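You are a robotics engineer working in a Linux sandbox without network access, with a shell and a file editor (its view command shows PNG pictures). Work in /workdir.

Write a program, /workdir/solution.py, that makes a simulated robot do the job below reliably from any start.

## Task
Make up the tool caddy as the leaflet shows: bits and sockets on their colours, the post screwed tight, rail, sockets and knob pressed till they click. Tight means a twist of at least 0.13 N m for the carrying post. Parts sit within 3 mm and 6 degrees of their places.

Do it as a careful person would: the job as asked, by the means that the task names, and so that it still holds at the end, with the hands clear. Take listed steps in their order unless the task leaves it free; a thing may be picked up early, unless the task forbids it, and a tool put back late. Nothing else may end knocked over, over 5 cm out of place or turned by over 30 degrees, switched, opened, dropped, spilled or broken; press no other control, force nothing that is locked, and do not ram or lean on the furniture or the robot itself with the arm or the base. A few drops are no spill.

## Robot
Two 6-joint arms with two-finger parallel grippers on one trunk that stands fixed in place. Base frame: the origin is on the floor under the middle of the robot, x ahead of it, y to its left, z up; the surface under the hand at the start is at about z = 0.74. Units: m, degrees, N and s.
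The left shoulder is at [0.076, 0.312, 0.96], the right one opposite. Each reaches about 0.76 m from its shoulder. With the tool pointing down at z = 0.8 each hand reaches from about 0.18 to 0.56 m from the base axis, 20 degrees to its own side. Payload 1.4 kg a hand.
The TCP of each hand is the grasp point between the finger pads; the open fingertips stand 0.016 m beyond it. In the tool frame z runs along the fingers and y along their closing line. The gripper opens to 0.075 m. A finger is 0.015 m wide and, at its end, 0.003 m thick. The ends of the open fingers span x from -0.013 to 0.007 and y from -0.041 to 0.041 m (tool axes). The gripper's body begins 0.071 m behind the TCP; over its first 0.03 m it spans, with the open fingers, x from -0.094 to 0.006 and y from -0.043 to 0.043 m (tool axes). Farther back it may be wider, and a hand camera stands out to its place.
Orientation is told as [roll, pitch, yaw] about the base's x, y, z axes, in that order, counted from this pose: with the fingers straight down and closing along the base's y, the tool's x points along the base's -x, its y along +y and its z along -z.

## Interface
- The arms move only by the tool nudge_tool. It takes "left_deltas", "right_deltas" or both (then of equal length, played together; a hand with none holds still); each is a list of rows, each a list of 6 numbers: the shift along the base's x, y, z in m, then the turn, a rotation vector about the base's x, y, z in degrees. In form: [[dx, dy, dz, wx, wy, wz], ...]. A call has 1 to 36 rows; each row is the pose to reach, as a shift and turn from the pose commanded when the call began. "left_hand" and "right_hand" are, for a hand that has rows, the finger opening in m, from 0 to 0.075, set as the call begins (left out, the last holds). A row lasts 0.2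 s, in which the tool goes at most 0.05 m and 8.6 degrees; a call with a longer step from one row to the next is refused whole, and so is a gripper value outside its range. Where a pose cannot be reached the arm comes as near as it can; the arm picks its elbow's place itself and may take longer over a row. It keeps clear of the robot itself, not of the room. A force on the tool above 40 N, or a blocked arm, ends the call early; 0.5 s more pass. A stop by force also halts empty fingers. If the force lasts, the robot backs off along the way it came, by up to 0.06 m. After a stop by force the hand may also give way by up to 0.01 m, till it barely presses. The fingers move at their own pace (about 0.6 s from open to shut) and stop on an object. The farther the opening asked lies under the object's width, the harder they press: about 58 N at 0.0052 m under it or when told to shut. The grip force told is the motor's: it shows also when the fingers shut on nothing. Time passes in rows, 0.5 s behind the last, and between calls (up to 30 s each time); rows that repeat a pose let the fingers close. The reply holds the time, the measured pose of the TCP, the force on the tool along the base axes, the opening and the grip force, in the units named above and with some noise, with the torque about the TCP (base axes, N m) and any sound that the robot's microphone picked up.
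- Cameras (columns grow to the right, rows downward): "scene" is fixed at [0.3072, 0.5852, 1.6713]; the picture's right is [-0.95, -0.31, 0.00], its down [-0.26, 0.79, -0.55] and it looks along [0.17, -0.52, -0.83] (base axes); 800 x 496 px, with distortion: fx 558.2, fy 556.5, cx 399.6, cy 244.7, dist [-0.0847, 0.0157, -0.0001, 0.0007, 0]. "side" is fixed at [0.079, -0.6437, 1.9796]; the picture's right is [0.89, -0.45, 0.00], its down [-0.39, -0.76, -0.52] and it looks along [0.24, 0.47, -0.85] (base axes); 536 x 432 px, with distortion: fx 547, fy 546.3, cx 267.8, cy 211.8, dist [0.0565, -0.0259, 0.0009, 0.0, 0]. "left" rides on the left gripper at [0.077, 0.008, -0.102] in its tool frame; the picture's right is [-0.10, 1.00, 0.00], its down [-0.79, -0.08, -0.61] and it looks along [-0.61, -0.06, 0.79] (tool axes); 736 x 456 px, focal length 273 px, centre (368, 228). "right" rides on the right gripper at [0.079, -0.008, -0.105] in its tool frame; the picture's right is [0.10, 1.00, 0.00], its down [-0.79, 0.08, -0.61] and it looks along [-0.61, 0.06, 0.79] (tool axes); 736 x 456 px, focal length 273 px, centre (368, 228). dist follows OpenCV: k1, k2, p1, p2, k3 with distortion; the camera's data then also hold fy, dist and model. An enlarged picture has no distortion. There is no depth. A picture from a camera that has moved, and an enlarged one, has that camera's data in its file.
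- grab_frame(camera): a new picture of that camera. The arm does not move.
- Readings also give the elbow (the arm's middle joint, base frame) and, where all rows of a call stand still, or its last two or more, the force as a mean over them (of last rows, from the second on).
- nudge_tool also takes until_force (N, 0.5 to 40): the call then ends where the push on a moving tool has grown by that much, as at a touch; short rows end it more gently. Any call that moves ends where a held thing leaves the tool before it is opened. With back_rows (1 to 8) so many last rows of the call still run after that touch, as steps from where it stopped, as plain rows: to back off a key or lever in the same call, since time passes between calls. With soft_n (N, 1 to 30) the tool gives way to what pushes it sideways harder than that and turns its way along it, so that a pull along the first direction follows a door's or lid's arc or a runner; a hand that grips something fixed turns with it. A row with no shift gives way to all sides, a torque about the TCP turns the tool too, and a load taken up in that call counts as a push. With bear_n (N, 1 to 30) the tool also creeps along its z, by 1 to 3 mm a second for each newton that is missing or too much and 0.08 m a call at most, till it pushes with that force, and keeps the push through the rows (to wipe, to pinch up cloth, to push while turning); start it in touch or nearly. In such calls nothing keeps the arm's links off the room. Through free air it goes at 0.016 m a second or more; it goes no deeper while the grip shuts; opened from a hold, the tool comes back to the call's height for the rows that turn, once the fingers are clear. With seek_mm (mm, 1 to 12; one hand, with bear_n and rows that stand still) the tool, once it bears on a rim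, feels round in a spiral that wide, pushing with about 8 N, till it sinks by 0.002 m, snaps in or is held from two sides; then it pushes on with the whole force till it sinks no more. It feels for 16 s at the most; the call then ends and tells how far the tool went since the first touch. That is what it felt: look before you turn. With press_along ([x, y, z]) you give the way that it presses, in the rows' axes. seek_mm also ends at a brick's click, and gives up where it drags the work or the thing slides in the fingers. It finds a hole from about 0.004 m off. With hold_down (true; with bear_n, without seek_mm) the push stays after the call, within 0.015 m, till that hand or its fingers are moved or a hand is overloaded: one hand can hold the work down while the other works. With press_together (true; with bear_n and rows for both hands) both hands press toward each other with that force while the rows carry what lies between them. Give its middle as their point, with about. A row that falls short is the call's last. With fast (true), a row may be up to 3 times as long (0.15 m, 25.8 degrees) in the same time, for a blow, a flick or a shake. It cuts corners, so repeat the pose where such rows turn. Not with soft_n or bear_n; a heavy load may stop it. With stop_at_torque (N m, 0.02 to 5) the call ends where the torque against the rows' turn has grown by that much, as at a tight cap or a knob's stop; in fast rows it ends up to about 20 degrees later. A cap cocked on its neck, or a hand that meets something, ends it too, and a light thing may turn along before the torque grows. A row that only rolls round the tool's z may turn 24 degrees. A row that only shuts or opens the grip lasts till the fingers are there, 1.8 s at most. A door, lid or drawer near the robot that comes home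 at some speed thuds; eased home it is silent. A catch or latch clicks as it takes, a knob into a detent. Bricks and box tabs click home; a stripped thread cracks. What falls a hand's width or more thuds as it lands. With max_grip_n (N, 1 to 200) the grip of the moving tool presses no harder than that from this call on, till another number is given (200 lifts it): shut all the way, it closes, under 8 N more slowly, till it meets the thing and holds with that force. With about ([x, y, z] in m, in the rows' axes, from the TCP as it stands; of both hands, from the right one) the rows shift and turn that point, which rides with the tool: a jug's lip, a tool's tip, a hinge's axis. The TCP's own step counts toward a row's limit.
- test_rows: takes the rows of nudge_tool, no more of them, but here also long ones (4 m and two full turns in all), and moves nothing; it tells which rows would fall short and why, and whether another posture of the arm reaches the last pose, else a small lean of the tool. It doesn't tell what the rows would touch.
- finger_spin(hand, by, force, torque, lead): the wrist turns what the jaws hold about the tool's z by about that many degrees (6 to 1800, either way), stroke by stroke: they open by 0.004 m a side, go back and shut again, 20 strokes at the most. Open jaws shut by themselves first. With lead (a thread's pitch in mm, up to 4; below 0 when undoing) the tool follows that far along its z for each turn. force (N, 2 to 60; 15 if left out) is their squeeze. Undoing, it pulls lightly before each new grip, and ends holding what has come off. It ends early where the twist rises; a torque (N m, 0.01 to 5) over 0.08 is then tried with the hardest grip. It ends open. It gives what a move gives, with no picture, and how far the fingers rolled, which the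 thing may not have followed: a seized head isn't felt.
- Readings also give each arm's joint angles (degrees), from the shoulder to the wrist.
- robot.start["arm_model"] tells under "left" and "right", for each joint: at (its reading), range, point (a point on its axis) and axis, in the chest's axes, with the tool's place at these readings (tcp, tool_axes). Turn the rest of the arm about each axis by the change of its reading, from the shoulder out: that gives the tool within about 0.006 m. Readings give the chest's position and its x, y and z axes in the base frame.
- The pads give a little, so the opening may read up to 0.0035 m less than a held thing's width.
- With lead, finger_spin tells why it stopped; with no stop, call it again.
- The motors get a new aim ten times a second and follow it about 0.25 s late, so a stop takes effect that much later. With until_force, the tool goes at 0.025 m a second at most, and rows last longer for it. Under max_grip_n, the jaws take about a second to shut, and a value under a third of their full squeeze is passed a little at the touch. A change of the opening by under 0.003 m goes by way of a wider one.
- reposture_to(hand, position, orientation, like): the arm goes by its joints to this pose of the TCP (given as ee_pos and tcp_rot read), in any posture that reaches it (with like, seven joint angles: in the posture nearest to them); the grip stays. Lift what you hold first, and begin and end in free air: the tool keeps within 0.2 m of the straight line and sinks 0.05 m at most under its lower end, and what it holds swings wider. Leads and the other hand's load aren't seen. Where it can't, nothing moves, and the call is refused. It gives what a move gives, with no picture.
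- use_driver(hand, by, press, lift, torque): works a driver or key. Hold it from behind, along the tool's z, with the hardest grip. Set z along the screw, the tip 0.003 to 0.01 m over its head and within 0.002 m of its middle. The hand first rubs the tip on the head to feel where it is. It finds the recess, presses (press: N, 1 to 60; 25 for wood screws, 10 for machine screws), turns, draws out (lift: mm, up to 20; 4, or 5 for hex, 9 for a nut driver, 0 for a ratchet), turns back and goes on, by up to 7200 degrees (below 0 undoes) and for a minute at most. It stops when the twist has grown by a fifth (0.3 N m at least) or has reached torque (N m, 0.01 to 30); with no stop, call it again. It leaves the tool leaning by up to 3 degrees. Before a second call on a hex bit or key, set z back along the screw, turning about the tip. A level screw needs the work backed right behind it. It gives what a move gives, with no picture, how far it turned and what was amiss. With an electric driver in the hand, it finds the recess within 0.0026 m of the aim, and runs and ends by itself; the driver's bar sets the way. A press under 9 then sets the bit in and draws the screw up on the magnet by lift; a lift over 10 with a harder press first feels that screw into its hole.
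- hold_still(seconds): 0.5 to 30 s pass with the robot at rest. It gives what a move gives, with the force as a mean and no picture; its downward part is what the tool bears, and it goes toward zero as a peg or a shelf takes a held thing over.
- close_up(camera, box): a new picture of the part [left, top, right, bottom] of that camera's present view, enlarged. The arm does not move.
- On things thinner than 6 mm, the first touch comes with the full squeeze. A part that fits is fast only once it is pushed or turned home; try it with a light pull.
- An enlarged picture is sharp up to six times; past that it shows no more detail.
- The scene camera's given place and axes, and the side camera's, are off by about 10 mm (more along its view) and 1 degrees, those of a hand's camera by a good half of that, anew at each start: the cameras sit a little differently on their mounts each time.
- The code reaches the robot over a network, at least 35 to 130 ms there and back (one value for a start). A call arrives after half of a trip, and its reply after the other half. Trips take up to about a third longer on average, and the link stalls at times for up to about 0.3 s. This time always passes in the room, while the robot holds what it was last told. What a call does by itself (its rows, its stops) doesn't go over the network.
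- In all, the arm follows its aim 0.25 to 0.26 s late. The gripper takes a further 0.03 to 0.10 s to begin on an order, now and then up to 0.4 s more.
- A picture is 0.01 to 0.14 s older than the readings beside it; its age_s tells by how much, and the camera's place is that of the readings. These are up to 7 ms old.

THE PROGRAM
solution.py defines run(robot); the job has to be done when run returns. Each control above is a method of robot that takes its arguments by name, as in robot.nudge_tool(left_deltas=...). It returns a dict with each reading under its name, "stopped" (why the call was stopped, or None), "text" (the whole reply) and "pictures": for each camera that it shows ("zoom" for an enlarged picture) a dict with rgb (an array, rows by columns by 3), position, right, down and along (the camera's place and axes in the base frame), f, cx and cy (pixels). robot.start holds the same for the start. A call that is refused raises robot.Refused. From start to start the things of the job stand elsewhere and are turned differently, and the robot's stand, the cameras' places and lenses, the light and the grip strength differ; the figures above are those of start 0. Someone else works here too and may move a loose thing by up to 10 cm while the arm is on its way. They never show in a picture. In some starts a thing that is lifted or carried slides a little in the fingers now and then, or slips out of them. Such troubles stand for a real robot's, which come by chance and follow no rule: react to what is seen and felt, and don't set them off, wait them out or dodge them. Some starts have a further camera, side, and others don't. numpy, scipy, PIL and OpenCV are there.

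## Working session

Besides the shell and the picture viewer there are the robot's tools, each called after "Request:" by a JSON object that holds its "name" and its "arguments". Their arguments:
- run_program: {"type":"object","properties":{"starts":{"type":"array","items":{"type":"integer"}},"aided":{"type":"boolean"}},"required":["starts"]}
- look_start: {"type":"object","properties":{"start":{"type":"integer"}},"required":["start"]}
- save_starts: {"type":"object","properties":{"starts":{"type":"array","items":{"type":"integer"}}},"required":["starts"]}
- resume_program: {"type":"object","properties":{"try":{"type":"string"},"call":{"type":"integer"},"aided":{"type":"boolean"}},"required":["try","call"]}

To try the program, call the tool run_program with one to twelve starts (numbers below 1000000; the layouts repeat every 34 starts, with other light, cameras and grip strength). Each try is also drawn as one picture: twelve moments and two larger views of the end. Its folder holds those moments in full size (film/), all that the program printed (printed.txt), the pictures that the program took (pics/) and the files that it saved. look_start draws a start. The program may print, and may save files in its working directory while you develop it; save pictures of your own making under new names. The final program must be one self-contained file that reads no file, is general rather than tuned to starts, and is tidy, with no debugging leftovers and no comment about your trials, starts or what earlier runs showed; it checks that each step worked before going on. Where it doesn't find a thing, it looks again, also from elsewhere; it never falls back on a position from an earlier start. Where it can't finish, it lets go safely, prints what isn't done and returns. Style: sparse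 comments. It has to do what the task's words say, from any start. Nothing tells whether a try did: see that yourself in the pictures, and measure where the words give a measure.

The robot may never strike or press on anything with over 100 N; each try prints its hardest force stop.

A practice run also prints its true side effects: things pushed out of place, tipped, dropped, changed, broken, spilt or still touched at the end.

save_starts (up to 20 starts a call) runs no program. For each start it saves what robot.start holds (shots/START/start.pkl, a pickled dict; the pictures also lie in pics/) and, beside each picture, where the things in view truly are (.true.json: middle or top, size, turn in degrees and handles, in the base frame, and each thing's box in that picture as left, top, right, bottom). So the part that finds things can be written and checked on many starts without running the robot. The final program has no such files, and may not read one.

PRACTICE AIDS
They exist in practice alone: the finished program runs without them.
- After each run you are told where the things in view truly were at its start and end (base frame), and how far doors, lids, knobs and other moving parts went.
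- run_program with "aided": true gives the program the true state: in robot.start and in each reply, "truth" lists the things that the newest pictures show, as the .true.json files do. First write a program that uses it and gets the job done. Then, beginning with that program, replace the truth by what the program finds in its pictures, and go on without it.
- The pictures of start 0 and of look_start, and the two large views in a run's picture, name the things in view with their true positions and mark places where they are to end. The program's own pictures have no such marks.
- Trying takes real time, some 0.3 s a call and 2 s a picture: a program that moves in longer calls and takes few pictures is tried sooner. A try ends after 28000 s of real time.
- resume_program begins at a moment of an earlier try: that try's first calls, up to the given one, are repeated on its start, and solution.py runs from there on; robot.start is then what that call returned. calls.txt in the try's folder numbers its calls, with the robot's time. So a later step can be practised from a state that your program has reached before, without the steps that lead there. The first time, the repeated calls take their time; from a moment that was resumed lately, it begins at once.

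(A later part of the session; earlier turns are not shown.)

```bash
cd /workdir && wc -l src/*.py && cat src/arm.py && cat src/kin.py
```

```text
   166 src/arm.py
   101 src/calib.py
    30 src/debug.py
   676 src/job.py
   136 src/kin.py
   136 src/parts.py
   293 src/plan.py
   131 src/shapes.py
   268 src/vision.py
   353 src/world.py
  2290 total
import numpy as np
from kin import *
from debug import *

STIFFNESS = np.array([75, 75, 75, 13, 13, 13])
# The corners of the hand's camera and body that come nearest to the robot's stand.
BULK = np.array([(x, side * y, z) for x, y, z in ((102, 24, -95), (102, 24, -128), (6, 44, -68), (-94, 44, -68), (0, 44, -250), (-85, 44, -250))
                 for side in (-1, 1)]) / 1000
# An arm's errors: joint offsets, twist of the camera's mount, joint sag under load, twist of the trunk.
SAG = np.r_[np.zeros(12), np.radians([0, 0.04, 0.01, 0.5, 1.2, 0]), np.zeros(6)]


def load_torques(hand, q):
    """Roughly what gravity asks of each joint."""
    (shoulder, elbow, knuckle, wrist), axes, tool = links(hand, q)
    masses = [(1.4, (shoulder + elbow) / 2), (1.0, (elbow + knuckle) / 2), (0.45, knuckle), (0.4, wrist),
              (0.7, wrist + 0.06 * tool[..., :3, 2])]
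    torques = np.zeros(np.shape(q))
    for joint, at, axis, first in ((1, shoulder, axes[0][..., 1], 0), (2, elbow, axes[0][..., 1], 1),
                                   (3, knuckle, axes[0][..., 1], 2), (4, wrist, axes[3][..., 0], 4)):
        lever = sum(m * (place - at) for m, place in masses[first:])
        torques[..., joint] = 9.81 * (lever[..., 0] * axis[..., 1] - lever[..., 1] * axis[..., 0])
    return torques


def camera_pose(picture):
    axes = np.array([picture['right'], picture['down'], picture['along']]).T
    return frame(Rot.from_matrix(axes).as_matrix(), picture['position'])


class Trouble(Exception):
    """A step did not go as planned."""


class Arm:
    """One arm, moved in true coordinates through a model of its errors."""

    def __init__(self, robot, hand):
        self.robot, self.hand = robot, hand
        self.errors, self.clicks, self.grasp = SAG.copy(), 0, None
        self.bound_for, self.shunned = None, []
        # Where the fingers are seen to meet, along their closing line.
        self.tip, self.tips_seen = np.eye(4), [0.0]
        self.note(robot.start)
        self.order = self.q
        picture = robot.start['pictures'][hand]
        self.mount = inv(forward(hand, self.q)) @ camera_pose(picture)
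        self.lens = picture['f'], np.array([picture['cx'], picture['cy']])

    def true(self, q, errors=None):
        e = self.errors if errors is None else errors
        return twist(e[18:]) @ forward(self.hand, q + e[:6] + e[12:18] * load_torques(self.hand, q)) @ self.tip

    def camera(self, q, errors=None):
        e = self.errors if errors is None else errors
        return self.true(q, e) @ inv(self.tip) @ self.mount @ twist(e[6:12])

    def joints(self, pose):
        e = self.errors
        bent = solve(self.hand, inv(twist(e[18:])) @ pose @ inv(self.tip))[0] - e[:6]
        q = bent - e[12:18] * load_torques(self.hand, bent)
        return bent - e[12:18] * load_torques(self.hand, q)

    def room(self, poses):
        """How far the joints stay from their limits at these poses, and the hand from the robot's stand."""
        poses = inv(twist(self.errors[18:])) @ poses
        q, room = solve(self.hand, poses)
        q = q - self.errors[:6]
        x, y, z = np.moveaxis(put(poses, BULK), -1, 0)
        gap = np.minimum(np.hypot(np.maximum(x - 0.16, 0), np.maximum(z - 0.85, 0)),
                         np.hypot(np.hypot(x - 0.06, y - ARM_Y[self.hand]), np.maximum(z - 1, 0)) - 0.07)
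        return np.min([room, q[..., 2] - BEND - STRETCH, np.minimum(q - Q_LO, Q_HI - q).min(-1), 10 * (gap.min(-1) - 0.018)], 0)

    def motor(self, poses):
        """The frames of the wrist's motor, which does not roll with the hand."""
        return poses @ frame(DOWN @ rot(2, -self.joints(poses)[..., 5]), -TOOL)

    @property
    def pose(self):
        return self.true(self.q)

    def note(self, reply):
        self.q, self.reply = read_joints(reply, self.hand), reply
        self.opening, self.torque = reply[self.hand + '_opening'], reply[self.hand + '_wrist_torque'][2]
        heard = ' '.join(line for line in reply['text'].split('\n') if line.startswith('heard'))
        self.clicks += heard.count('snap') + heard.count('click') - heard.count('pop')

    def play(self, path, opening=None, may_stop=False, **options):
        """Send rows that take the command through these joint angles; tells why they stopped, if they did."""
        start, poses = forward(self.hand, self.order), forward(self.hand, path)
        rows = np.c_[poses[:, :3, 3] - start[:3, 3], np.degrees(turn_of(poses[:, :3, :3] @ start[:3, :3].T))]
        if opening is not None:
            options[self.hand + '_hand'] = float(np.clip(opening, 0, 0.075))
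        try:
            self.note(self.robot.nudge_tool(**{self.hand + '_deltas': rows.round(7).tolist()}, **options))
        except self.robot.Refused as refusal:
            raise Trouble(str(refusal))
        self.order, stopped = path[-1], self.reply['stopped']
        if stopped or 'out of reach' in self.reply['text']:
            log('stop', (stopped or 'out of reach')[:90])  #dbg
            self.relax()
        if self.grasp and (self.opening < self.grasp.opening - 0.005 or 'left the tool' in (stopped or '')):
            self.grasp.lost(self.pose)
            self.grasp = None
            raise Trouble('it slipped out of the fingers')
        if stopped and not may_stop:
            raise Trouble(stopped)
        return stopped

    def relax(self):
        """Set the command to where the arm is; after a stop it is otherwise unknown."""
        self.order, reply = self.q, self.reply
        try:
            self.note(self.robot.reposture_to(hand=self.hand, position=list(reply[self.hand + '_ee_pos']),
                                              orientation=list(reply[self.hand + '_tcp_rot']), like=list(reply[self.hand + '_joint angles'])))
        except self.robot.Refused as refusal:
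            print(refusal)
        log('relax', sh(inv(self.true(self.order)) @ self.pose), self.reply['stopped'])  #dbg

    def follow(self, corners, speed=1.0, opening=None, rest=0, **options):
        """Take the command through these joint angles, easing in and out."""
        corners = np.vstack([self.order, corners])
        dense = np.concatenate([np.linspace(a, b, 12, endpoint=False) for a, b in zip(corners, corners[1:])] + [corners[-1:]])
        poses = forward(self.hand, dense)
        shift = np.linalg.norm(np.diff(poses[:, :3, 3], axis=0), axis=1)
        swing = np.linalg.norm(turn_of(poses[1:, :3, :3] @ np.swapaxes(poses[:-1, :3, :3], 1, 2)), axis=1)
        cost = np.r_[0, np.cumsum(np.maximum(shift / 0.04, swing / np.radians(7)) / speed + 1e-9)]
        n = int(np.ceil(cost[-1] + 1)) if cost[-1] > 0.3 else 1
        steps = np.minimum(np.minimum(np.arange(n) + 0.6, np.arange(n)[::-1] + 0.4), 1)
        at = np.cumsum(steps) / steps.sum() * cost[-1]
        path = np.array([np.interp(at, cost, column) for column in dense.T]).T
        path = np.vstack([path] + [path[-1]] * max(rest, speed > 1))
        for part in np.array_split(path, int(max(np.ceil(len(path) / 36), np.ceil(swing.sum() / 2.7)))):
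            stopped = self.play(part, opening, **options, **({'fast': True} if speed > 1 else {}))
            if stopped:
                return stopped

    def line(self, goal, speed=1.0, opening=None, **options):
        return self.follow(self.joints(between(self.true(self.order), goal, 6)), speed, opening, **options)

    def rise(self, height, speed=0.6):
        self.line(raised(self.true(self.order), height), speed)

    def grip(self, opening):
        self.play(self.order[None], opening, may_stop=True)

    def miss(self, goal):
        return np.r_[goal[:3, 3] - self.pose[:3, 3], turn_of(goal[:3, :3] @ self.pose[:3, :3].T)]

    def settle(self, goal, speed=0.3, near=0.0006, tries=7):
        """Move the command on till, in spite of friction, the readings agree with a pose; gives how far off it stays."""
        for k in range(tries):
            miss, order = self.miss(goal) * (0.8 if k else 1), self.true(self.order)
            if np.linalg.norm(miss * (1, 1, 0.6, 0.04, 0.04, 0.06)) < near * (0.6 + k / 5):
                break
            if k and np.linalg.norm(order[:3, 3] + miss[:3] - goal[:3, 3]) > 0.017:
                break
            self.line(frame(turn(miss[3:]) @ order[:3, :3], order[:3, 3] + miss[:3]), speed)
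            if 'leant' in self.reply['text']:
                raise Trouble('the arm touches something')
        log('   settle', k, (self.miss(goal)[:3] * 1e3).round(1), 'lead', ((self.true(self.order) - self.pose)[:3, 3] * 1e3).round(1))  #dbg
        return np.linalg.norm(self.miss(goal)[:3])

    def push(self, poses, forces, lead, speed=0.15, **options):
        """Go through poses with the command ahead by lead, and wind up the soft joints to push with each force."""
        return self.follow(self.joints(poses) + lead + forces @ jacobian(self.hand, self.q)[:3] / STIFFNESS, speed, **options)
import numpy as np
from scipy.spatial.transform import Rotation as Rot

DOWN = np.diag([-1.0, 1.0, -1.0])
ARM_Y = {'left': 0.3, 'right': -0.3}
UPPER, FORE, BEND = 0.264, np.hypot(0.245, 0.06), np.arctan2(0.06, 0.245)
WRIST, TOOL = 0.074, np.array([0.044, 0.0, 0.1663])
STRETCH = 0.2
Q_LO = np.radians([-140, -88, 2, -86, -86, -118])
Q_HI = np.radians([140, 118, 175, 86, 86, 118])


def rot(axis, a):
    a = np.asarray(a, float)
    R = np.zeros(a.shape + (3, 3))
    i, j = (axis + 1) % 3, (axis + 2) % 3
    R[..., axis, axis] = 1
    R[..., i, i] = R[..., j, j] = np.cos(a)
    R[..., j, i] = np.sin(a)
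    R[..., i, j] = -np.sin(a)
    return R


def frame(R=None, p=(0, 0, 0)):
    R = np.eye(3) if R is None else np.asarray(R)
    p = np.asarray(p, float)
    T = np.zeros(np.broadcast_shapes(R.shape[:-2], p.shape[:-1]) + (4, 4))
    T[..., :3, :3], T[..., :3, 3], T[..., 3, 3] = R, p, 1
    return T


def flat(x, y, z, yaw):
    return frame(rot(2, yaw), (x, y, z))


def inv(T):
    Rt = np.swapaxes(T[..., :3, :3], -1, -2)
    return frame(Rt, -(Rt @ T[..., :3, 3:])[..., 0])


def put(T, pts):
    return np.asarray(pts, float) @ np.swapaxes(T[..., :3, :3], -1, -2) + (T[..., None, :3, 3] if T.ndim > 2 else T[:3, 3])


def turn(v):
    return Rot.from_rotvec(v).as_matrix()


def turn_of(R):
    return Rot.from_matrix(R).as_rotvec()


def twist(v):
    return frame(turn(v[3:6]), v[:3])


def small(T):
    return np.concatenate([T[..., :3, 3], turn_of(T[..., :3, :3])], -1)


def yaw_of(T):
    return np.arctan2(T[1, 0], T[0, 0])


def wrap(a):
    return (a + np.pi) % (2 * np.pi) - np.pi


def raised(T, dz):
    return frame(None, (0, 0, dz)) @ T


def between(a, b, n):
    t = np.arange(1, n + 1)[:, None] / n
    return frame(turn(t * turn_of(b[:3, :3] @ a[:3, :3].T)) @ a[:3, :3], a[:3, 3] + t * (b[:3, 3] - a[:3, 3]))


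def links(hand, q):
    q = np.asarray(q, float)
    R1 = rot(2, q[..., 0])
    R2 = R1 @ rot(1, q[..., 1])
    R3 = R2 @ rot(1, q[..., 2] - np.pi / 2)
    R4 = R3 @ rot(1, q[..., 3] - np.pi / 2)
    R5 = R4 @ rot(0, q[..., 4])
    R6 = R5 @ rot(2, q[..., 5]) @ DOWN
    shoulder = np.array([0.06, ARM_Y[hand], 0.96]) + 0.02 * R1[..., 0]
    elbow = shoulder + UPPER * R2[..., 2]
    knuckle = elbow + R3 @ np.array([0.245, 0, 0.06])
    wrist = knuckle - WRIST * R4[..., 2]
    return (shoulder, elbow, knuckle, wrist), (R1, R2, R3, R4, R5), frame(R6, wrist + R6 @ TOOL)


def forward(hand, q):
    return links(hand, q)[2]


def solve(hand, T):
    """Joint angles for tool poses, and how far (rad) each stays from the nearest limit."""
    R = T[..., :3, :3]
    w = T[..., :3, 3] - R @ TOOL - np.array([0.06, ARM_Y[hand], 0.96])
    a1 = np.arctan2(w[..., 1], w[..., 0])
    M = rot(2, -a1) @ R @ DOWN
    pitch = np.arctan2(M[..., 0, 2], M[..., 2, 2])
    a5 = -np.arcsin(np.clip(M[..., 1, 2], -1, 1))
    a6 = np.arctan2(M[..., 1, 0], M[..., 1, 1])
    r = np.hypot(w[..., 0], w[..., 1]) - 0.02 + WRIST * np.sin(pitch)
    z = w[..., 2] + WRIST * np.cos(pitch)
    c = (r * r + z * z - UPPER ** 2 - FORE ** 2) / (2 * UPPER * FORE)
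    e = np.arccos(np.clip(c, -1, np.cos(STRETCH)))
    a2 = np.arctan2(r, z) - np.arctan2(FORE * np.sin(e), UPPER + FORE * np.cos(e))
    a3 = e + BEND
    q = np.stack([a1, a2, a3, pitch + np.pi - a2 - a3, a5, a6], -1)
    room = np.minimum(q - Q_LO, Q_HI - q).min(-1)
    return np.clip(q, Q_LO, Q_HI), np.minimum(room, np.where(e > STRETCH + 1e-6, e - STRETCH, 3 * (np.cos(STRETCH) - c)))


def jacobian(hand, q):
    T, moved = forward(hand, q), forward(hand, q + 1e-6 * np.eye(6))
    return np.c_[moved[:, :3, 3] - T[:3, 3], turn_of(moved[:, :3, :3] @ T[:3, :3].T)].T / 1e-6


def read_pose(reply, hand):
    return frame(Rot.from_euler('xyz', reply[hand + '_tcp_rot'], degrees=True).as_matrix() @ DOWN, reply[hand + '_ee_pos'])


def read_joints(reply, hand):
    j = np.radians(reply[hand + '_joint angles'])
    s = 1 if hand == 'right' else -1
    q = np.array([s * j[0], j[1], j[3], j[4], s * (np.pi / 2 - j[5]), -s * j[6]])
    J = jacobian(hand, q)[:3]
    return q + J.T @ np.linalg.solve(J @ J.T + 0.02 * np.eye(3), reply[hand + '_ee_pos'] - forward(hand, q)[:3, 3])


def aim(yaw, lean=0.0, roll=0.0):
    """Tool axes for a heading, leant about the closing line and rolled about the tool's x."""
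    return rot(2, yaw) @ rot(0, roll) @ rot(1, -np.asarray(lean)) @ DOWN
```

```bash
cd /workdir && cat src/job.py
```

```text
import numpy as np
from kin import *
from arm import *
from calib import *
from plan import *
from debug import *

WIDE = (108, 0, 628, 322)
# Stations of a hand: bearing (outwards from straight ahead), reach, height and lean.
SURVEY = np.array([(25, 0.27, 0.97, 12), (-20, 0.27, 0.97, 14), (-55, 0.32, 0.97, 14),
                   (-45, 0.45, 0.97, 22), (-12, 0.43, 0.97, 22), (20, 0.43, 0.97, 22)])
VARIANTS = np.array([(0, 0, 0, 0), (14, 0.02, -0.02, 4), (6, -0.04, -0.03, -6)])
PARK = (35, 0.25, 0.96, 0)
HAND = np.concatenate([apart(TIPS, 0.02)[::6], apart(TIPS, 0.06)[::6], apart(ROOTS, 0.05), BODY])
TIGHT = 0.24


class Stuck(Exception):
    """The job cannot go on."""


def station(arm, bearing, reach, z, lean):
    bearing = np.radians(bearing) * np.sign(ARM_Y[arm.hand])
    return frame(aim(bearing, np.radians(lean)), (0.06 + reach * np.cos(bearing), ARM_Y[arm.hand] + reach * np.sin(bearing), z))


def levelled(pose, z=None):
    return flat(*pose[:2, 3], pose[2, 3] if z is None else z, yaw_of(pose))


class Grasp:
    """A part in the fingers; hold is the hand's pose in the part's frame."""

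    def __init__(self, part, arm, step):
        hold = inv(part.pose) @ arm.pose
        spin = np.arctan2(hold[1, 1], hold[0, 1]) - np.arctan2(step.hold[1, 1], step.hold[0, 1])
        if part.turns:
            spin = np.round(spin * part.turns / (2 * np.pi)) * 2 * np.pi / part.turns
        hold = frame(rot(2, -spin)) @ hold
        # The fingers square the part up and centre it as they shut.
        closing = step.hold[:3, 1]
        for _ in range(3):
            hold[:3, :3] = turn(np.cross(hold[:3, 1], closing)) @ hold[:3, :3]
        hold[:3, 3] -= closing * ((hold[:3, 3] - step.hold[:3, 3]) @ closing)
        self.thing, self.hold, self.width, self.opening = part, hold, step.width, arm.opening
        self.middle, self.failures, self.excess = step.hold[:3, 3], 0, 0
        part.held, part.handled, part.origin, part.refuted = True, True, part.pose, []

    def lost(self, tool):
        self.thing.lose(tool @ inv(self.hold))


class Approach:
    """Moves the held part about a place. Strokes are x, y, z in mm, turns in degrees and forces, in that place's axes."""

    def __init__(self, arm, goal, start):
        self.arm, self.hold, self.clicks = arm, arm.grasp.hold, arm.clicks
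        self.place = goal @ inv(self.hold)
        self.start_at(start)

    def start_at(self, start):
        arm, self.shift = self.arm, np.zeros(2)
        free = arm.settle(self.hand(start), near=0.001, tries=3) < 0.006
        self.lead = free * (arm.order - (2 * arm.q + arm.joints(self.hand(start))) / 3)

    def hand(self, stroke):
        return self.place @ twist(np.r_[np.r_[stroke[:2] + self.shift, stroke[2]] * MM, np.radians(stroke[3:6])]) @ self.hold

    @property
    def at(self):
        return (inv(self.place) @ self.arm.pose @ inv(self.hold))[:3, 3] / MM

    @property
    def spot(self):
        return np.clip(self.at[:2], -4, 4)

    @property
    def clicked(self):
        return self.arm.clicks > self.clicks

    def go(self, *strokes, **options):
        strokes = np.array(strokes, float)
        stopped = self.arm.push(np.array([self.hand(s) for s in strokes]), strokes[:, 6:] @ self.place[:3, :3].T, self.lead, **options)
        log('   go', strokes[-1, [0, 1, 2, 8]].round(1), sh(inv(self.place) @ self.arm.pose @ inv(self.hold)), 'CLICK' * self.clicked)  #dbg
        keep('go', stroke=strokes[-1], at=self.at, click=self.clicked)  #dbg
        return stopped

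    def land(self, spot, rim, tilt=(0, 0)):
        """Come down lightly on the rim; gives how far from the spot."""
        self.go(stroke(*spot, rim + 11, tilt), stroke(*spot, rim - 2, tilt), stroke(*spot, rim - 2, tilt, down=1.7))
        if self.at[2] > rim + 6:
            self.arm.grasp.excess = self.at[2] - rim
            self.arm.grasp.failures += 1
            self.lift(self.at[2])
            raise Trouble('it lands too high')
        return self.at[:2] - spot

    def hook_in(self, part):
        """Dip one corner of a bar into its pocket, slide it into the pocket's corner and lay it flat."""
        for corner in np.random.default_rng(self.arm.grasp.failures).permutation([(1, 1), (1, -1), (-1, 1), (-1, -1)] * 2)[:6]:
            roll, pitch = np.degrees(corner[::-1] * (-1.4, 2.8) * MM / part.shape.hi[1::-1])
            slide, rim, sway = 2.3 * corner, part.depth, np.degrees(MM / part.shape.hi[0])
            off = self.land(corner * (-4.5, -4), rim + 2, (roll, pitch))
            if abs(off).max() < 2.7:
                self.go(stroke(0, 0, rim - 3, (roll, pitch), slide, 2),
                        *[stroke(0, 0, rim - 4, (roll, 0), slide, 2, yaw) for yaw in (0, sway + 0.5, -sway - 0.5)],
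                        stroke(0, 0, 2, (0, 0), slide / 2, 3), stroke(0, 0, 0, down=4))
                if self.at[2] < 3:
                    return True
            self.lift(rim)
            self.shift -= 0.6 * off
        return False

    def rub_in(self, part):
        """Land on the seat and rub to and fro, a little farther along each time, till the part drops in; then press it home."""
        rim, sway, way = part.depth - 1, 0.9 * (part.turns > 0), 0
        for k in range(4):
            off = self.land((part.bias, 0), part.depth)
            rim, way = np.clip(self.at[2], rim, part.depth + 2.5), -way or -np.copysign(1, off[0])
            wide = min(1.8 + 0.5 * (k // 2 + self.arm.grasp.failures), 3.3)
            for x in part.bias + way * np.arange(7):
                if self.has_dropped(rim) or way * (self.at[0] - part.bias) > wide:
                    break
                self.go(*[stroke(x, side * wide, part.depth - 3, (0, 0), (0, 1.1 * side), 1.8, side * sway) for side in (way, -way)],
                        stroke(x, 0, part.depth - 3, down=2), speed=0.1)
            if self.has_dropped(rim) and self.press_home(part, rim):
                return True
            self.lift(part.depth)
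            self.shift -= 0.5 * off
        return False

    def has_dropped(self, rim):
        if rim - 2.4 < self.at[2] < rim - 1.2:
            self.go(stroke(*self.spot, rim - 6, down=2.2))
        return self.clicked or self.at[2] < rim - 2.4

    def press_home(self, part, rim):
        if part.turns and not part.snaps:
            self.start_at(stroke(0, 0, 3.5))
        spot = self.spot
        for force in (4, 8, 12, 16, 21) if part.snaps else (3, 6):
            stopped = self.go(stroke(*spot, 0, down=force), may_stop=True)
            home = self.clicked and self.at[2] < 2.5 if part.snaps else self.at[2] < part.rest + 1.5
            if home or stopped or self.at[2] > rim - 2.4:
                break
        return self.at[2] < part.rest + part.play + 2.5 * self.clicked

    def lift(self, rim):
        self.go(stroke(*self.spot, rim + 11))


def stroke(x, y, z, tilt=(0, 0), slide=(0, 0), down=0, yaw=0):
    return np.array([x, y, z, *tilt, yaw, *slide, -down])


class Job:
    def __init__(self, robot):
        self.robot, self.world = robot, World()
        self.arms = [Arm(robot, hand) for hand in ARM_Y]
        self.out, self.stale, self.tours, self.unheard = None, False, 0, 0

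    def look(self, arm, points=None, margin=20):
        """A picture from the hand, enlarged round the points if any are given."""
        box = WIDE
        if points is not None:
            seen = put(inv(arm.camera(arm.q)), points)
            uv = seen[:, :2] / np.maximum(seen[:, 2:], 0.03) * arm.lens[0] + arm.lens[1]
            size = 2 * arm.lens[1]
            lo, hi = np.clip(uv.min(0) - margin, 0, size), np.clip(uv.max(0) + margin, 0, size)
            half = size / 2 * np.clip(((hi - lo) / size).max(), 0.25, 1)
            middle = np.clip((lo + hi) / 2, half, size - half)
            box = (*(middle - half), *(middle + half))
        for _ in range(3):
            before = arm.camera(arm.q)
            view = View(self.robot.close_up(camera=arm.hand, box=[int(round(v)) for v in box])['pictures']['zoom'], arm)
            if np.linalg.norm(small(inv(before) @ view.pose) * (1, 1, 1, 0.2, 0.2, 0.2)) < 0.002:
                break
            log('   still moving')  #dbg
            arm.play(arm.order[None])
        return view

    def travel(self, arm, goal, opening=None):
        """Go up, over and down to a pose, no higher than the way needs."""
        if self.out is not arm:
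            self.park()
        self.out, arm.bound_for = arm, goal
        points, here, grasp = HAND, arm.true(arm.order), arm.grasp
        if grasp:
            points = np.concatenate([points, put(inv(grasp.hold), footprint(grasp.thing))])
        relief = Relief(self.world.known(), 32)
        lowest = 0.95 if self.stale else min(here[2, 3], goal[2, 3], 0.98)
        for z in np.arange(lowest, 0.99, 0.015):
            ends = [raised(pose, max(z - pose[2, 3], 0)) for pose in (here, goal)]
            way = arm.true(np.linspace(*arm.joints(np.array(ends)), 25))
            gap = np.minimum(relief.gaps(way, points, 32)[0], relief.gaps(arm.motor(way), MOTOR, 32)[0]).min()
            if gap > 28 and (arm.room(way).min() > 0 or z > 0.88):
                break
        if ends[0][2, 3] > here[2, 3] + 0.003:
            arm.line(ends[0], 0.7 if grasp else 1.0)
        arm.follow([arm.joints(ends[1])], 1.0 if grasp else 1.8, None if grasp else opening, 1)
        if ends[1][2, 3] > goal[2, 3] + 0.003:
            arm.line(goal, 0.7, rest=1)
        if np.linalg.norm(arm.miss(goal)[:3]) > 0.035:
            log('short', arm.miss(goal))  #dbg
            arm.relax()
            raise Trouble('the arm does not get there')

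    def park(self):
        if self.out is not None:
            self.travel(self.out, station(self.out, *PARK), 0.0)
            self.out = None

    def views_from(self, arm, poses, points=None):
        views = []
        for pose in poses:
            self.travel(arm, pose, 0.0)
            views.append(self.look(arm, points))
        return views

    def views_round(self, point, radius, count):
        """Pictures of one place from several sides."""
        points = point + radius * np.array([(1, 0, 0), (-1, 0, 0), (0, 1, 0), (0, -1, 0)])
        arm = min(self.arms, key=lambda arm: abs(point[1] - ARM_Y[arm.hand]) - 0.15 * (arm is self.out) + bool(arm.grasp))
        return self.views_from(arm, [arm.true(q) for q in varied_postures(arm, points, count)])

    def tour(self):
        """Pictures of the whole table, from a little elsewhere each time."""
        places = SURVEY + VARIANTS[self.tours % len(VARIANTS)]
        self.tours += 1
        arms = sorted(self.arms, key=lambda arm: arm is not self.out)
        return [view for arm in arms for view in self.views_from(arm, [station(arm, *place) for place in places])]

    def spot_base(self, views):
        """Sightings of the base, wherever it is; the best one first."""
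        base = self.world.base
        guesses = sorted(((*guess_base(view, base), view) for view in views), key=lambda guess: -guess[0])
        return [seen for merit, pose, view in guesses if merit > 0.4 for seen in sight_base(view, base, pose, [3, 3, 8, 3.5, 3.5, 1.5])]

    def survey(self):
        """Calibrate both arms on the base, and find all things."""
        base = self.world.base
        for arm in self.arms:
            arm.follow([arm.joints(station(arm, *PARK))], 2, 0)
        for _ in range(3):
            views = self.tour()
            sightings = self.spot_base(views)
            if not sightings:
                continue
            base.pose = calibrate(self.arms, sightings, levelled(sightings[0][0].pose @ sightings[0][1].pose, TABLE))
            for arm in self.arms[::-1]:
                postures = telling_postures(arm, base.pose, 8)
                near = self.views_from(arm, [arm.true(q) for q in postures], put(base.pose, base.shape.corners()))
                views, sightings = views + near, sightings + self.spot_base(near)
            self.park()
            first = sightings
            for spread in ([2, 2, 2, 0.5, 0.5, 0.5], [1, 1, 1, 0.25, 0.25, 0.25], None):
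                base.pose = calibrate(self.arms, sightings, base.pose)
                for view in views:
                    view.place()
                log('sightings', [sum(view.arm is arm for view, _ in sightings) for arm in self.arms])  #dbg
                if spread:
                    sightings = [seen for view in views for seen in sight_base(view, base, base.pose, spread)]
            strays = sum(np.linalg.norm(put(view.pose @ seen.pose, DOTS) - put(base.pose, DOTS)) > 0.012 for view, seen in first)
            log('strays', strays, len(first))  #dbg
            if strays < 4 and min(sum(view.arm is arm for view, _ in sightings) for arm in self.arms) >= 6:
                return self.world.take_stock(views)
            for arm in self.arms:
                arm.errors = SAG.copy()
        raise Stuck('the base is not to be seen clearly')

    def find_base(self, views):
        world, base = self.world, self.world.base
        found = Fit(base.pose)
        for view in world.best_views(base, base.pose, views, 3) + sorted(views, key=lambda view: -guess_base(view, base, [0])[0])[:2]:
            if found.support < 0.85:
                found = max(found, world.fit_base(view), key=lambda f: f.support - 10 / (f.count + 1))
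        log('find base %.2f' % found.support, sh(inv(base.pose) @ found.pose))  #dbg
        if found.support < 0.65:
            raise Trouble('the base is not to be seen')
        world.move_base(levelled(found.pose, TABLE))

    def review(self, wanted):
        """Look over the table again, and closely where the wanted parts were last seen."""
        self.stale, views = True, []
        for part in [part for part in wanted if part.last is not None][:2]:
            views += self.views_round(np.r_[part.last[:2, 3], TABLE + 0.015], 0.05 + 0.02 * part.searches, 3)
        views += self.tour()
        self.find_base(views)
        self.world.take_stock(views)
        self.stale = False

    def sight_caddy(self, view, about):
        """The base's pose as the hand sees it from where it now is."""
        world, was, found = self.world, self.world.base.pose, self.world.fit_base(view, about)
        log('   base %.2f %d' % (found.support, found.count), sh(inv(was) @ found.pose))  #dbg
        if found.support < (0.55 if colour_score([view], world.base.shape, found.pose[None])[0] > 0.25 else 0.68):
            self.stale = True
            raise Trouble('the base is not where it was')
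        world.move_base(levelled(found.pose, TABLE))
        if np.linalg.norm(put(was, about) - put(found.pose, about)) > 0.012:
            raise Trouble('the base has shifted')
        return found.pose

    def sight_part(self, part, view):
        """Correct a part's pose by a close picture, or mark the part as missing."""
        was = part.pose
        sure, pose = self.world.examine(part, was, [view], 3, 0.4)
        for doubts in [(8, 1)] + [(4, 0.4, 5)] * (part in self.world.bits):
< truncated lines 309-348 >
...tep.arm, step)

    def see_hold(self, arm):
        """Measure how the part lies in the fingers; gives the view, with the part as one of the hand's own bodies."""
        view, grasp = self.look(arm), arm.grasp
        part = grasp.thing
        found = self.world.fit_held(view, part, grasp.hold)
        log('   held %.2f %d' % (found.support, found.count), sh(grasp.hold @ inv(view.tool) @ found.pose))  #dbg
        keep('held', name=part.name, hand=arm.hand, prior=grasp.hold, hold=inv(found.pose) @ view.tool, support=found.support)  #dbg
        hold = inv(found.pose) @ view.tool
        swung = hold[2, :3] @ grasp.hold[2, :3] < 0.99
        if found.support > (0.45 if part.turns else 0.75 if swung else 0.55):
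            grasp.hold = hold
        if found.support > 0.75:
            arm.tips_seen.append(arm.tip[1, 3] + put(inv(hold), grasp.middle)[1])
            log('   tip %.1f' % (arm.tips_seen[-1] * 1e3))  #dbg
        view.own.append((part.shape, view.tool @ inv(grasp.hold)))
        return view

    def let_go(self, arm, opening):
        if arm.grasp:
            arm.grasp.thing.held, arm.grasp = False, None
        arm.follow([arm.q], 0.5, may_stop=True)
        arm.grip(opening)
        arm.rise(0.05)

    def hover(self, arm, target, height):
        """Bring the held part over a place and measure its hold there."""
        hold = arm.grasp.hold
        self.travel(arm, raised(target @ hold, height))
        view = self.see_hold(arm)
        if np.linalg.norm(small(inv(hold) @ arm.grasp.hold) * (1, 1, 1, 0.05, 0.05, 0.05)) > 0.009:
            raise Trouble('it has slid in the fingers')
        return view

    def set_down(self, step):
        """Lower the held part on to a place. Twice the same early touch means that it hangs low in the fingers."""
        arm, grasp = step.arm, step.arm.grasp
        self.hover(arm, step.target, 0.035)
        up = step.target[2, :3]
        approach = Approach(arm, step.target @ grasp.hold, np.r_[(10 + grasp.excess) * up, np.zeros(6)])
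        for height in np.arange(grasp.excess - 4, -13, -8):
            approach.go(np.r_[height * up, 0, 0, 0, -up])
            if approach.at @ up < 2.5 or approach.at @ up > height + 10:
                break
        early = approach.at @ up
        if early > 6 and abs(early - grasp.excess) > 7 and grasp.failures < 6:
            grasp.excess, self.stale = early, True
            raise Trouble('it touches too early')
        grasp.thing.pose = frame(None, approach.place[:3, :3] @ approach.at * (MM, MM, 0)) @ step.target
        self.let_go(arm, grasp.width + 0.016)
        if early > 6 or not grasp.thing.upright:
            grasp.thing.lose(grasp.thing.pose)

    def drag_base(self, step):
        arm, base = step.arm, self.world.base
        self.take(base, step)
        hold = inv(base.pose) @ arm.pose
        try:
            arm.line(step.target @ hold, 0.3)
            for _ in range(2):
                arm.line(frame(None, arm.miss(step.target @ hold)[:3]) @ arm.true(arm.order), 0.2)
        finally:
            self.world.move_base(levelled(arm.pose @ inv(hold), TABLE))
            self.let_go(arm, step.opening)
        arm.rise(0.05)
        self.sight_caddy(self.look(arm), np.zeros(3))

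    def line_up(self, step):
        """Measure a held part and its seat in one picture; gives the hand's pose with the part seated."""
        arm, world, part = step.arm, self.world, step.arm.grasp.thing
        spin = inv(world.base.pose @ part.seat) @ step.target
        view = self.hover(arm, step.target, (part.depth + 17) * MM)
        base, carrier = self.sight_caddy(view, part.seat[:3, 3]), part.carrier
        seat = base @ part.seat
        if carrier:
            spread = [1, 1, 0.5, 0.05, 0.05, 0.4 * carrier.turns]
            found = fit([view], carrier.shape, base @ carrier.seat, spread, world.bodies(carrier, world.base), put(inv(carrier.seat), part.seat[:3, 3]))
            log('   carrier %.2f %d' % (found.support, found.count), sh(inv(base @ carrier.seat) @ found.pose))  #dbg
            if found.support > 0.6 and found.count > 60 and arm.grasp.failures % 3 != 2:
                seat = found.pose @ inv(carrier.seat) @ part.seat
        step.target = world.base.pose @ part.seat @ spin
        goal = seat @ spin @ arm.grasp.hold
        keep('goal', name=part.name, hand=arm.hand, base=base, seat=seat, goal=goal, tool=view.tool)  #dbg
        if arm.room(goal) < -0.02 or np.linalg.norm(arm.miss(goal)[:2]) > 0.02:
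            raise Trouble('its seat has shifted')
        return goal

    def tighten(self):
        """One step towards having the post tight; tells whether it is."""
        post = self.world.post
        if not post.fitted:
            self.bring_to_seat(post)
        elif (step := plan_screw(self.world, self.arms)) is None:
            self.draw_base_near()
        else:
            self.take(post, step)
            try:
                post.fast = self.screw(step.arm, step.hold, step.width + 0.012)
            finally:
                self.let_go(step.arm, step.opening)
            if not post.fast:
                post.lose(post.pose)
        return post.fast

    def screw(self, arm, hold, opening):
        """Turn the post, stroke by stroke, till the twist shows that it is tight."""
        post = levelled(arm.pose @ inv(hold))

        def hand(angles, z):
            return levelled(post, z) @ frame(rot(2, angles)) @ hold

        def limit(way):
            angles = way * np.radians(np.arange(0, 200, 4))
            fine = (arm.room(hand(angles, None)) > 0.06) & (abs(arm.joints(hand(angles, None))[:, 5]) < 1.7)
            return angles[max(fine.argmin() - 1, 0)]

        first, last, angle, turned, free, felt, careful = limit(1), limit(-1), 0.0, 0.0, [0.05], [0], False
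        log('   strokes', np.degrees([first, last]))  #dbg
        while turned < np.radians(2200) and first - last > 0.5 and arm.opening > 0.016:
            if angle - last < 0.04:
                arm.follow([arm.q], 0.5)
                arm.grip(opening)
                z = TABLE + DECK * MM + 0.002
                arm.follow(arm.joints(hand(np.linspace(angle, first, 12), z)), 1.5)
                arm.settle(hand(first, z), near=0.0008)
                arm.grip(0)
                angle = first
            end, z = angle - 0.04 if careful else last, (arm.pose @ inv(hold))[2, 3] - 0.005
            limits = {} if careful else {'stop_at_torque': 0.17}
            stopped = arm.follow(arm.joints(hand(np.linspace(angle, end, 12)[1:], z)), 0.6, rest=2, may_stop=True, **limits)
            if stopped:
                end = angle + wrap(yaw_of(inv(post) @ arm.pose @ inv(hold)) - (angle + end) / 2) + (end - angle) / 2
            turned, angle = turned + max(angle - end, 0.04), end
            felt.append(0 if stopped else arm.torque - np.median(free))
            log('   turn %.0f %.0f' % tuple(np.degrees([turned, angle])), arm.torque, (inv(post) @ arm.pose @ inv(hold))[:3, 3].round(4) * 1e3)  #dbg
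            if np.mean(felt[-2:]) > TIGHT:
                return True
            if not stopped and not careful:
                free.append(arm.torque)
            careful = bool(stopped) or felt[-1] > 0.08
        return False

    def seat(self, step):
        arm, world = step.arm, self.world
        part, width = arm.grasp.thing, arm.grasp.width
        approach = Approach(arm, self.line_up(step), stroke(0, 0, part.depth + 9))
        if not (approach.hook_in if part in (world.level, world.holder) else approach.rub_in)(part):
            raise Trouble('it does not go in')
        part.pose, part.fitted, part.fast = world.base.pose @ part.seat, True, approach.clicked
        self.let_go(arm, width + 0.008)
        view = self.look(arm)
        self.sight_caddy(view, part.seat[:3, 3])
        if not self.looks_seated(part, [view]) and not part.fast:
            self.confirm([part], self.views_round(part.middle, 0.04, 3))

    def looks_seated(self, part, views):
        world = self.world
        seat = world.base.pose @ part.seat
        sure, pose = world.examine(part, seat, views, 2, 1.5)
        log('   seated', part.name, '%.2f' % sure, sh(inv(seat) @ pose))  #dbg
        return sure > 0.3 and world.at_seat(part, pose)

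    def confirm(self, parts, views):
        """Mark those of the parts as loose that the views do not show on their seats."""
        self.find_base(views)
        for part in parts:
            if not self.looks_seated(part, views):
                part.lose(part.pose)

    def bring_to_seat(self, part):
        """One step on a part's way; tells whether it is fitted."""
        if part.fitted:
            return True
        if part.held:
            arm = next(arm for arm in self.arms if arm.grasp)
            step = self.next_place(arm, arm.grasp.failures < 3)
        else:
            step = plan_step(self.world, part, self.arms)
            if step is None:
                return self.make_room(part)
            self.pick(part, step)
        if step.final:
            self.seat(step)
        else:
            self.set_down(step)
        return part.fitted

    def next_place(self, arm, to_seat):
        arm.grasp.failures += 1
        step = plan_place(self.world, arm, to_seat)
        if step is None:
            raise Stuck('there is no place for the ' + arm.grasp.thing.name)
        return step

    def move_aside(self, part, keep_off):
        step = plan_step(self.world, part, self.arms, Relief(keep_off))
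        if step:
            self.pick(part, step)
            self.set_down(step)
        return step is not None

    def make_room(self, part):
        """Clear a part's nearest neighbour away, or else draw the base nearer."""
        loose = [other for other in self.world.known(part) if other in self.world.parts and not other.fitted]
        points = put(part.pose, footprint(part))
        gaps = [other.shape.distance(put(inv(other.pose), points), 0.2).min() for other in loose]
        keep_off = [Thing('room', [lathe([(0, 90), (9, 90)], 'mixed')]).at(frame(None, part.middle))]
        for k in np.argsort(gaps)[:3]:
            if gaps[k] < 0.06 and self.move_aside(loose[k], keep_off):
                return False
        if self.draw_base_near():
            part.lose(part.pose)
        return False

    def draw_base_near(self):
        """One step towards having the base in easy reach; tells whether it is there."""
        world = self.world
        step, blocking = plan_drag(world, self.arms)
        if step is None:
            return True
        log('drag', step.target[:2, 3] - world.base.pose[:2, 3], [part.name for part in blocking])  #dbg
        keep_off = [world.base.at(pose) for pose in between(world.base.pose, step.target, 4)]
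        if not any(self.move_aside(part, keep_off) for part in blocking):
            self.drag_base(step)
        return False

    def press_again(self, part):
        step = plan_step(self.world, part, self.arms)
        if step is None or not step.final:
            return
        arm = step.arm
        try:
            self.take(part, step)
        except Trouble:
            part.lose(part.pose)
            raise
        pose, lead = arm.pose, arm.order - arm.q
        try:
            for force in (5, 10, 14):
                arm.push(pose[None], np.array([(0, 0, -force)]), lead)
        finally:
            self.let_go(arm, step.width + 0.008)

    def secure(self):
        """Press the snapped parts again, the latest first, while fewer clicks hold than there are parts."""
        snapped = [part for part in self.world.parts if part.snaps and part.fitted]

        def missing():
            return len(snapped) - sum(arm.clicks for arm in self.arms) - self.unheard

        for part in snapped[::-1]:
            if missing() > 0:
                log('press again', part.name, missing())  #dbg
                self.press_again(part)
        self.unheard += missing()
        return True

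    def persist(self, thing, attempt):
        """Repeat an attempt till it is done, looking for what has gone astray in between."""
        for arm in self.arms:
            arm.shunned = []
        for _ in range(18):
            wanted = [part for part in self.world.parts if part.pose is None and part.searches < 3]
            busy = [arm for arm in self.arms if arm.grasp and arm.grasp.thing is not thing]
            try:
                if self.stale or wanted:
                    self.review(wanted)
                elif thing.pose is None:
                    raise Stuck(f'the {thing.name} is not to be found')
                elif busy:
                    self.set_down(self.next_place(busy[0], False))
                elif attempt():
                    return checkpoint(self, thing.name)  #dbg
                    return
            except Trouble as trouble:
                print(f'{thing.name}: {trouble}')
                log('TROUBLE', thing.name, trouble)  #dbg
                if self.out:
                    self.out.shunned.append(self.out.bound_for)
        raise Stuck(f'the {thing.name} cannot be put in place')

    def assemble(self):
        world = self.world
        self.persist(world.base, self.draw_base_near)
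        for _ in range(3):
            for part in world.parts:
                if not part.fitted:
                    part.searches = 0
                    self.persist(part, self.tighten if part is world.post else lambda: self.bring_to_seat(part))
                    self.persist(world.base, self.secure)
            self.confirm([part for part in world.parts if not part.fast], self.views_round(world.base.middle, 0.09, 4))
            if all(part.fitted for part in world.parts):
                return

    def withdraw(self):
        """Put down what is held and take the hands away."""
        self.stale = False
        for arm in self.arms:
            for _ in range(7):
                try:
                    if arm.grasp:
                        self.set_down(self.next_place(arm, False))
                except (Trouble, Stuck) as trouble:
                    print(trouble)
        try:
            for arm in self.arms:
                if arm.grasp:
                    self.let_go(arm, arm.grasp.width + 0.016)
            self.park()
        except Trouble as trouble:
            print(trouble)


def run(robot):
    robot = Rec(robot)  #dbg
    job = Job(robot)
    LOG.job = job  #dbg
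    try:
        job.survey()
        checkpoint(job, 'survey')  #dbg
        if MODE == 'survey': return  #dbg
        job.assemble()
    except Exception as reason:
        print('Stopping:', reason)
        import traceback; log('STOP', reason, '' if isinstance(reason, (Stuck, Trouble)) else traceback.format_exc())  #dbg
    job.withdraw()
    undone = [part.name for part in job.world.parts if not (part.fast if part is job.world.post else part.fitted)]
    print('Not done: ' + ', '.join(undone) if undone else 'The caddy is made up.')
```

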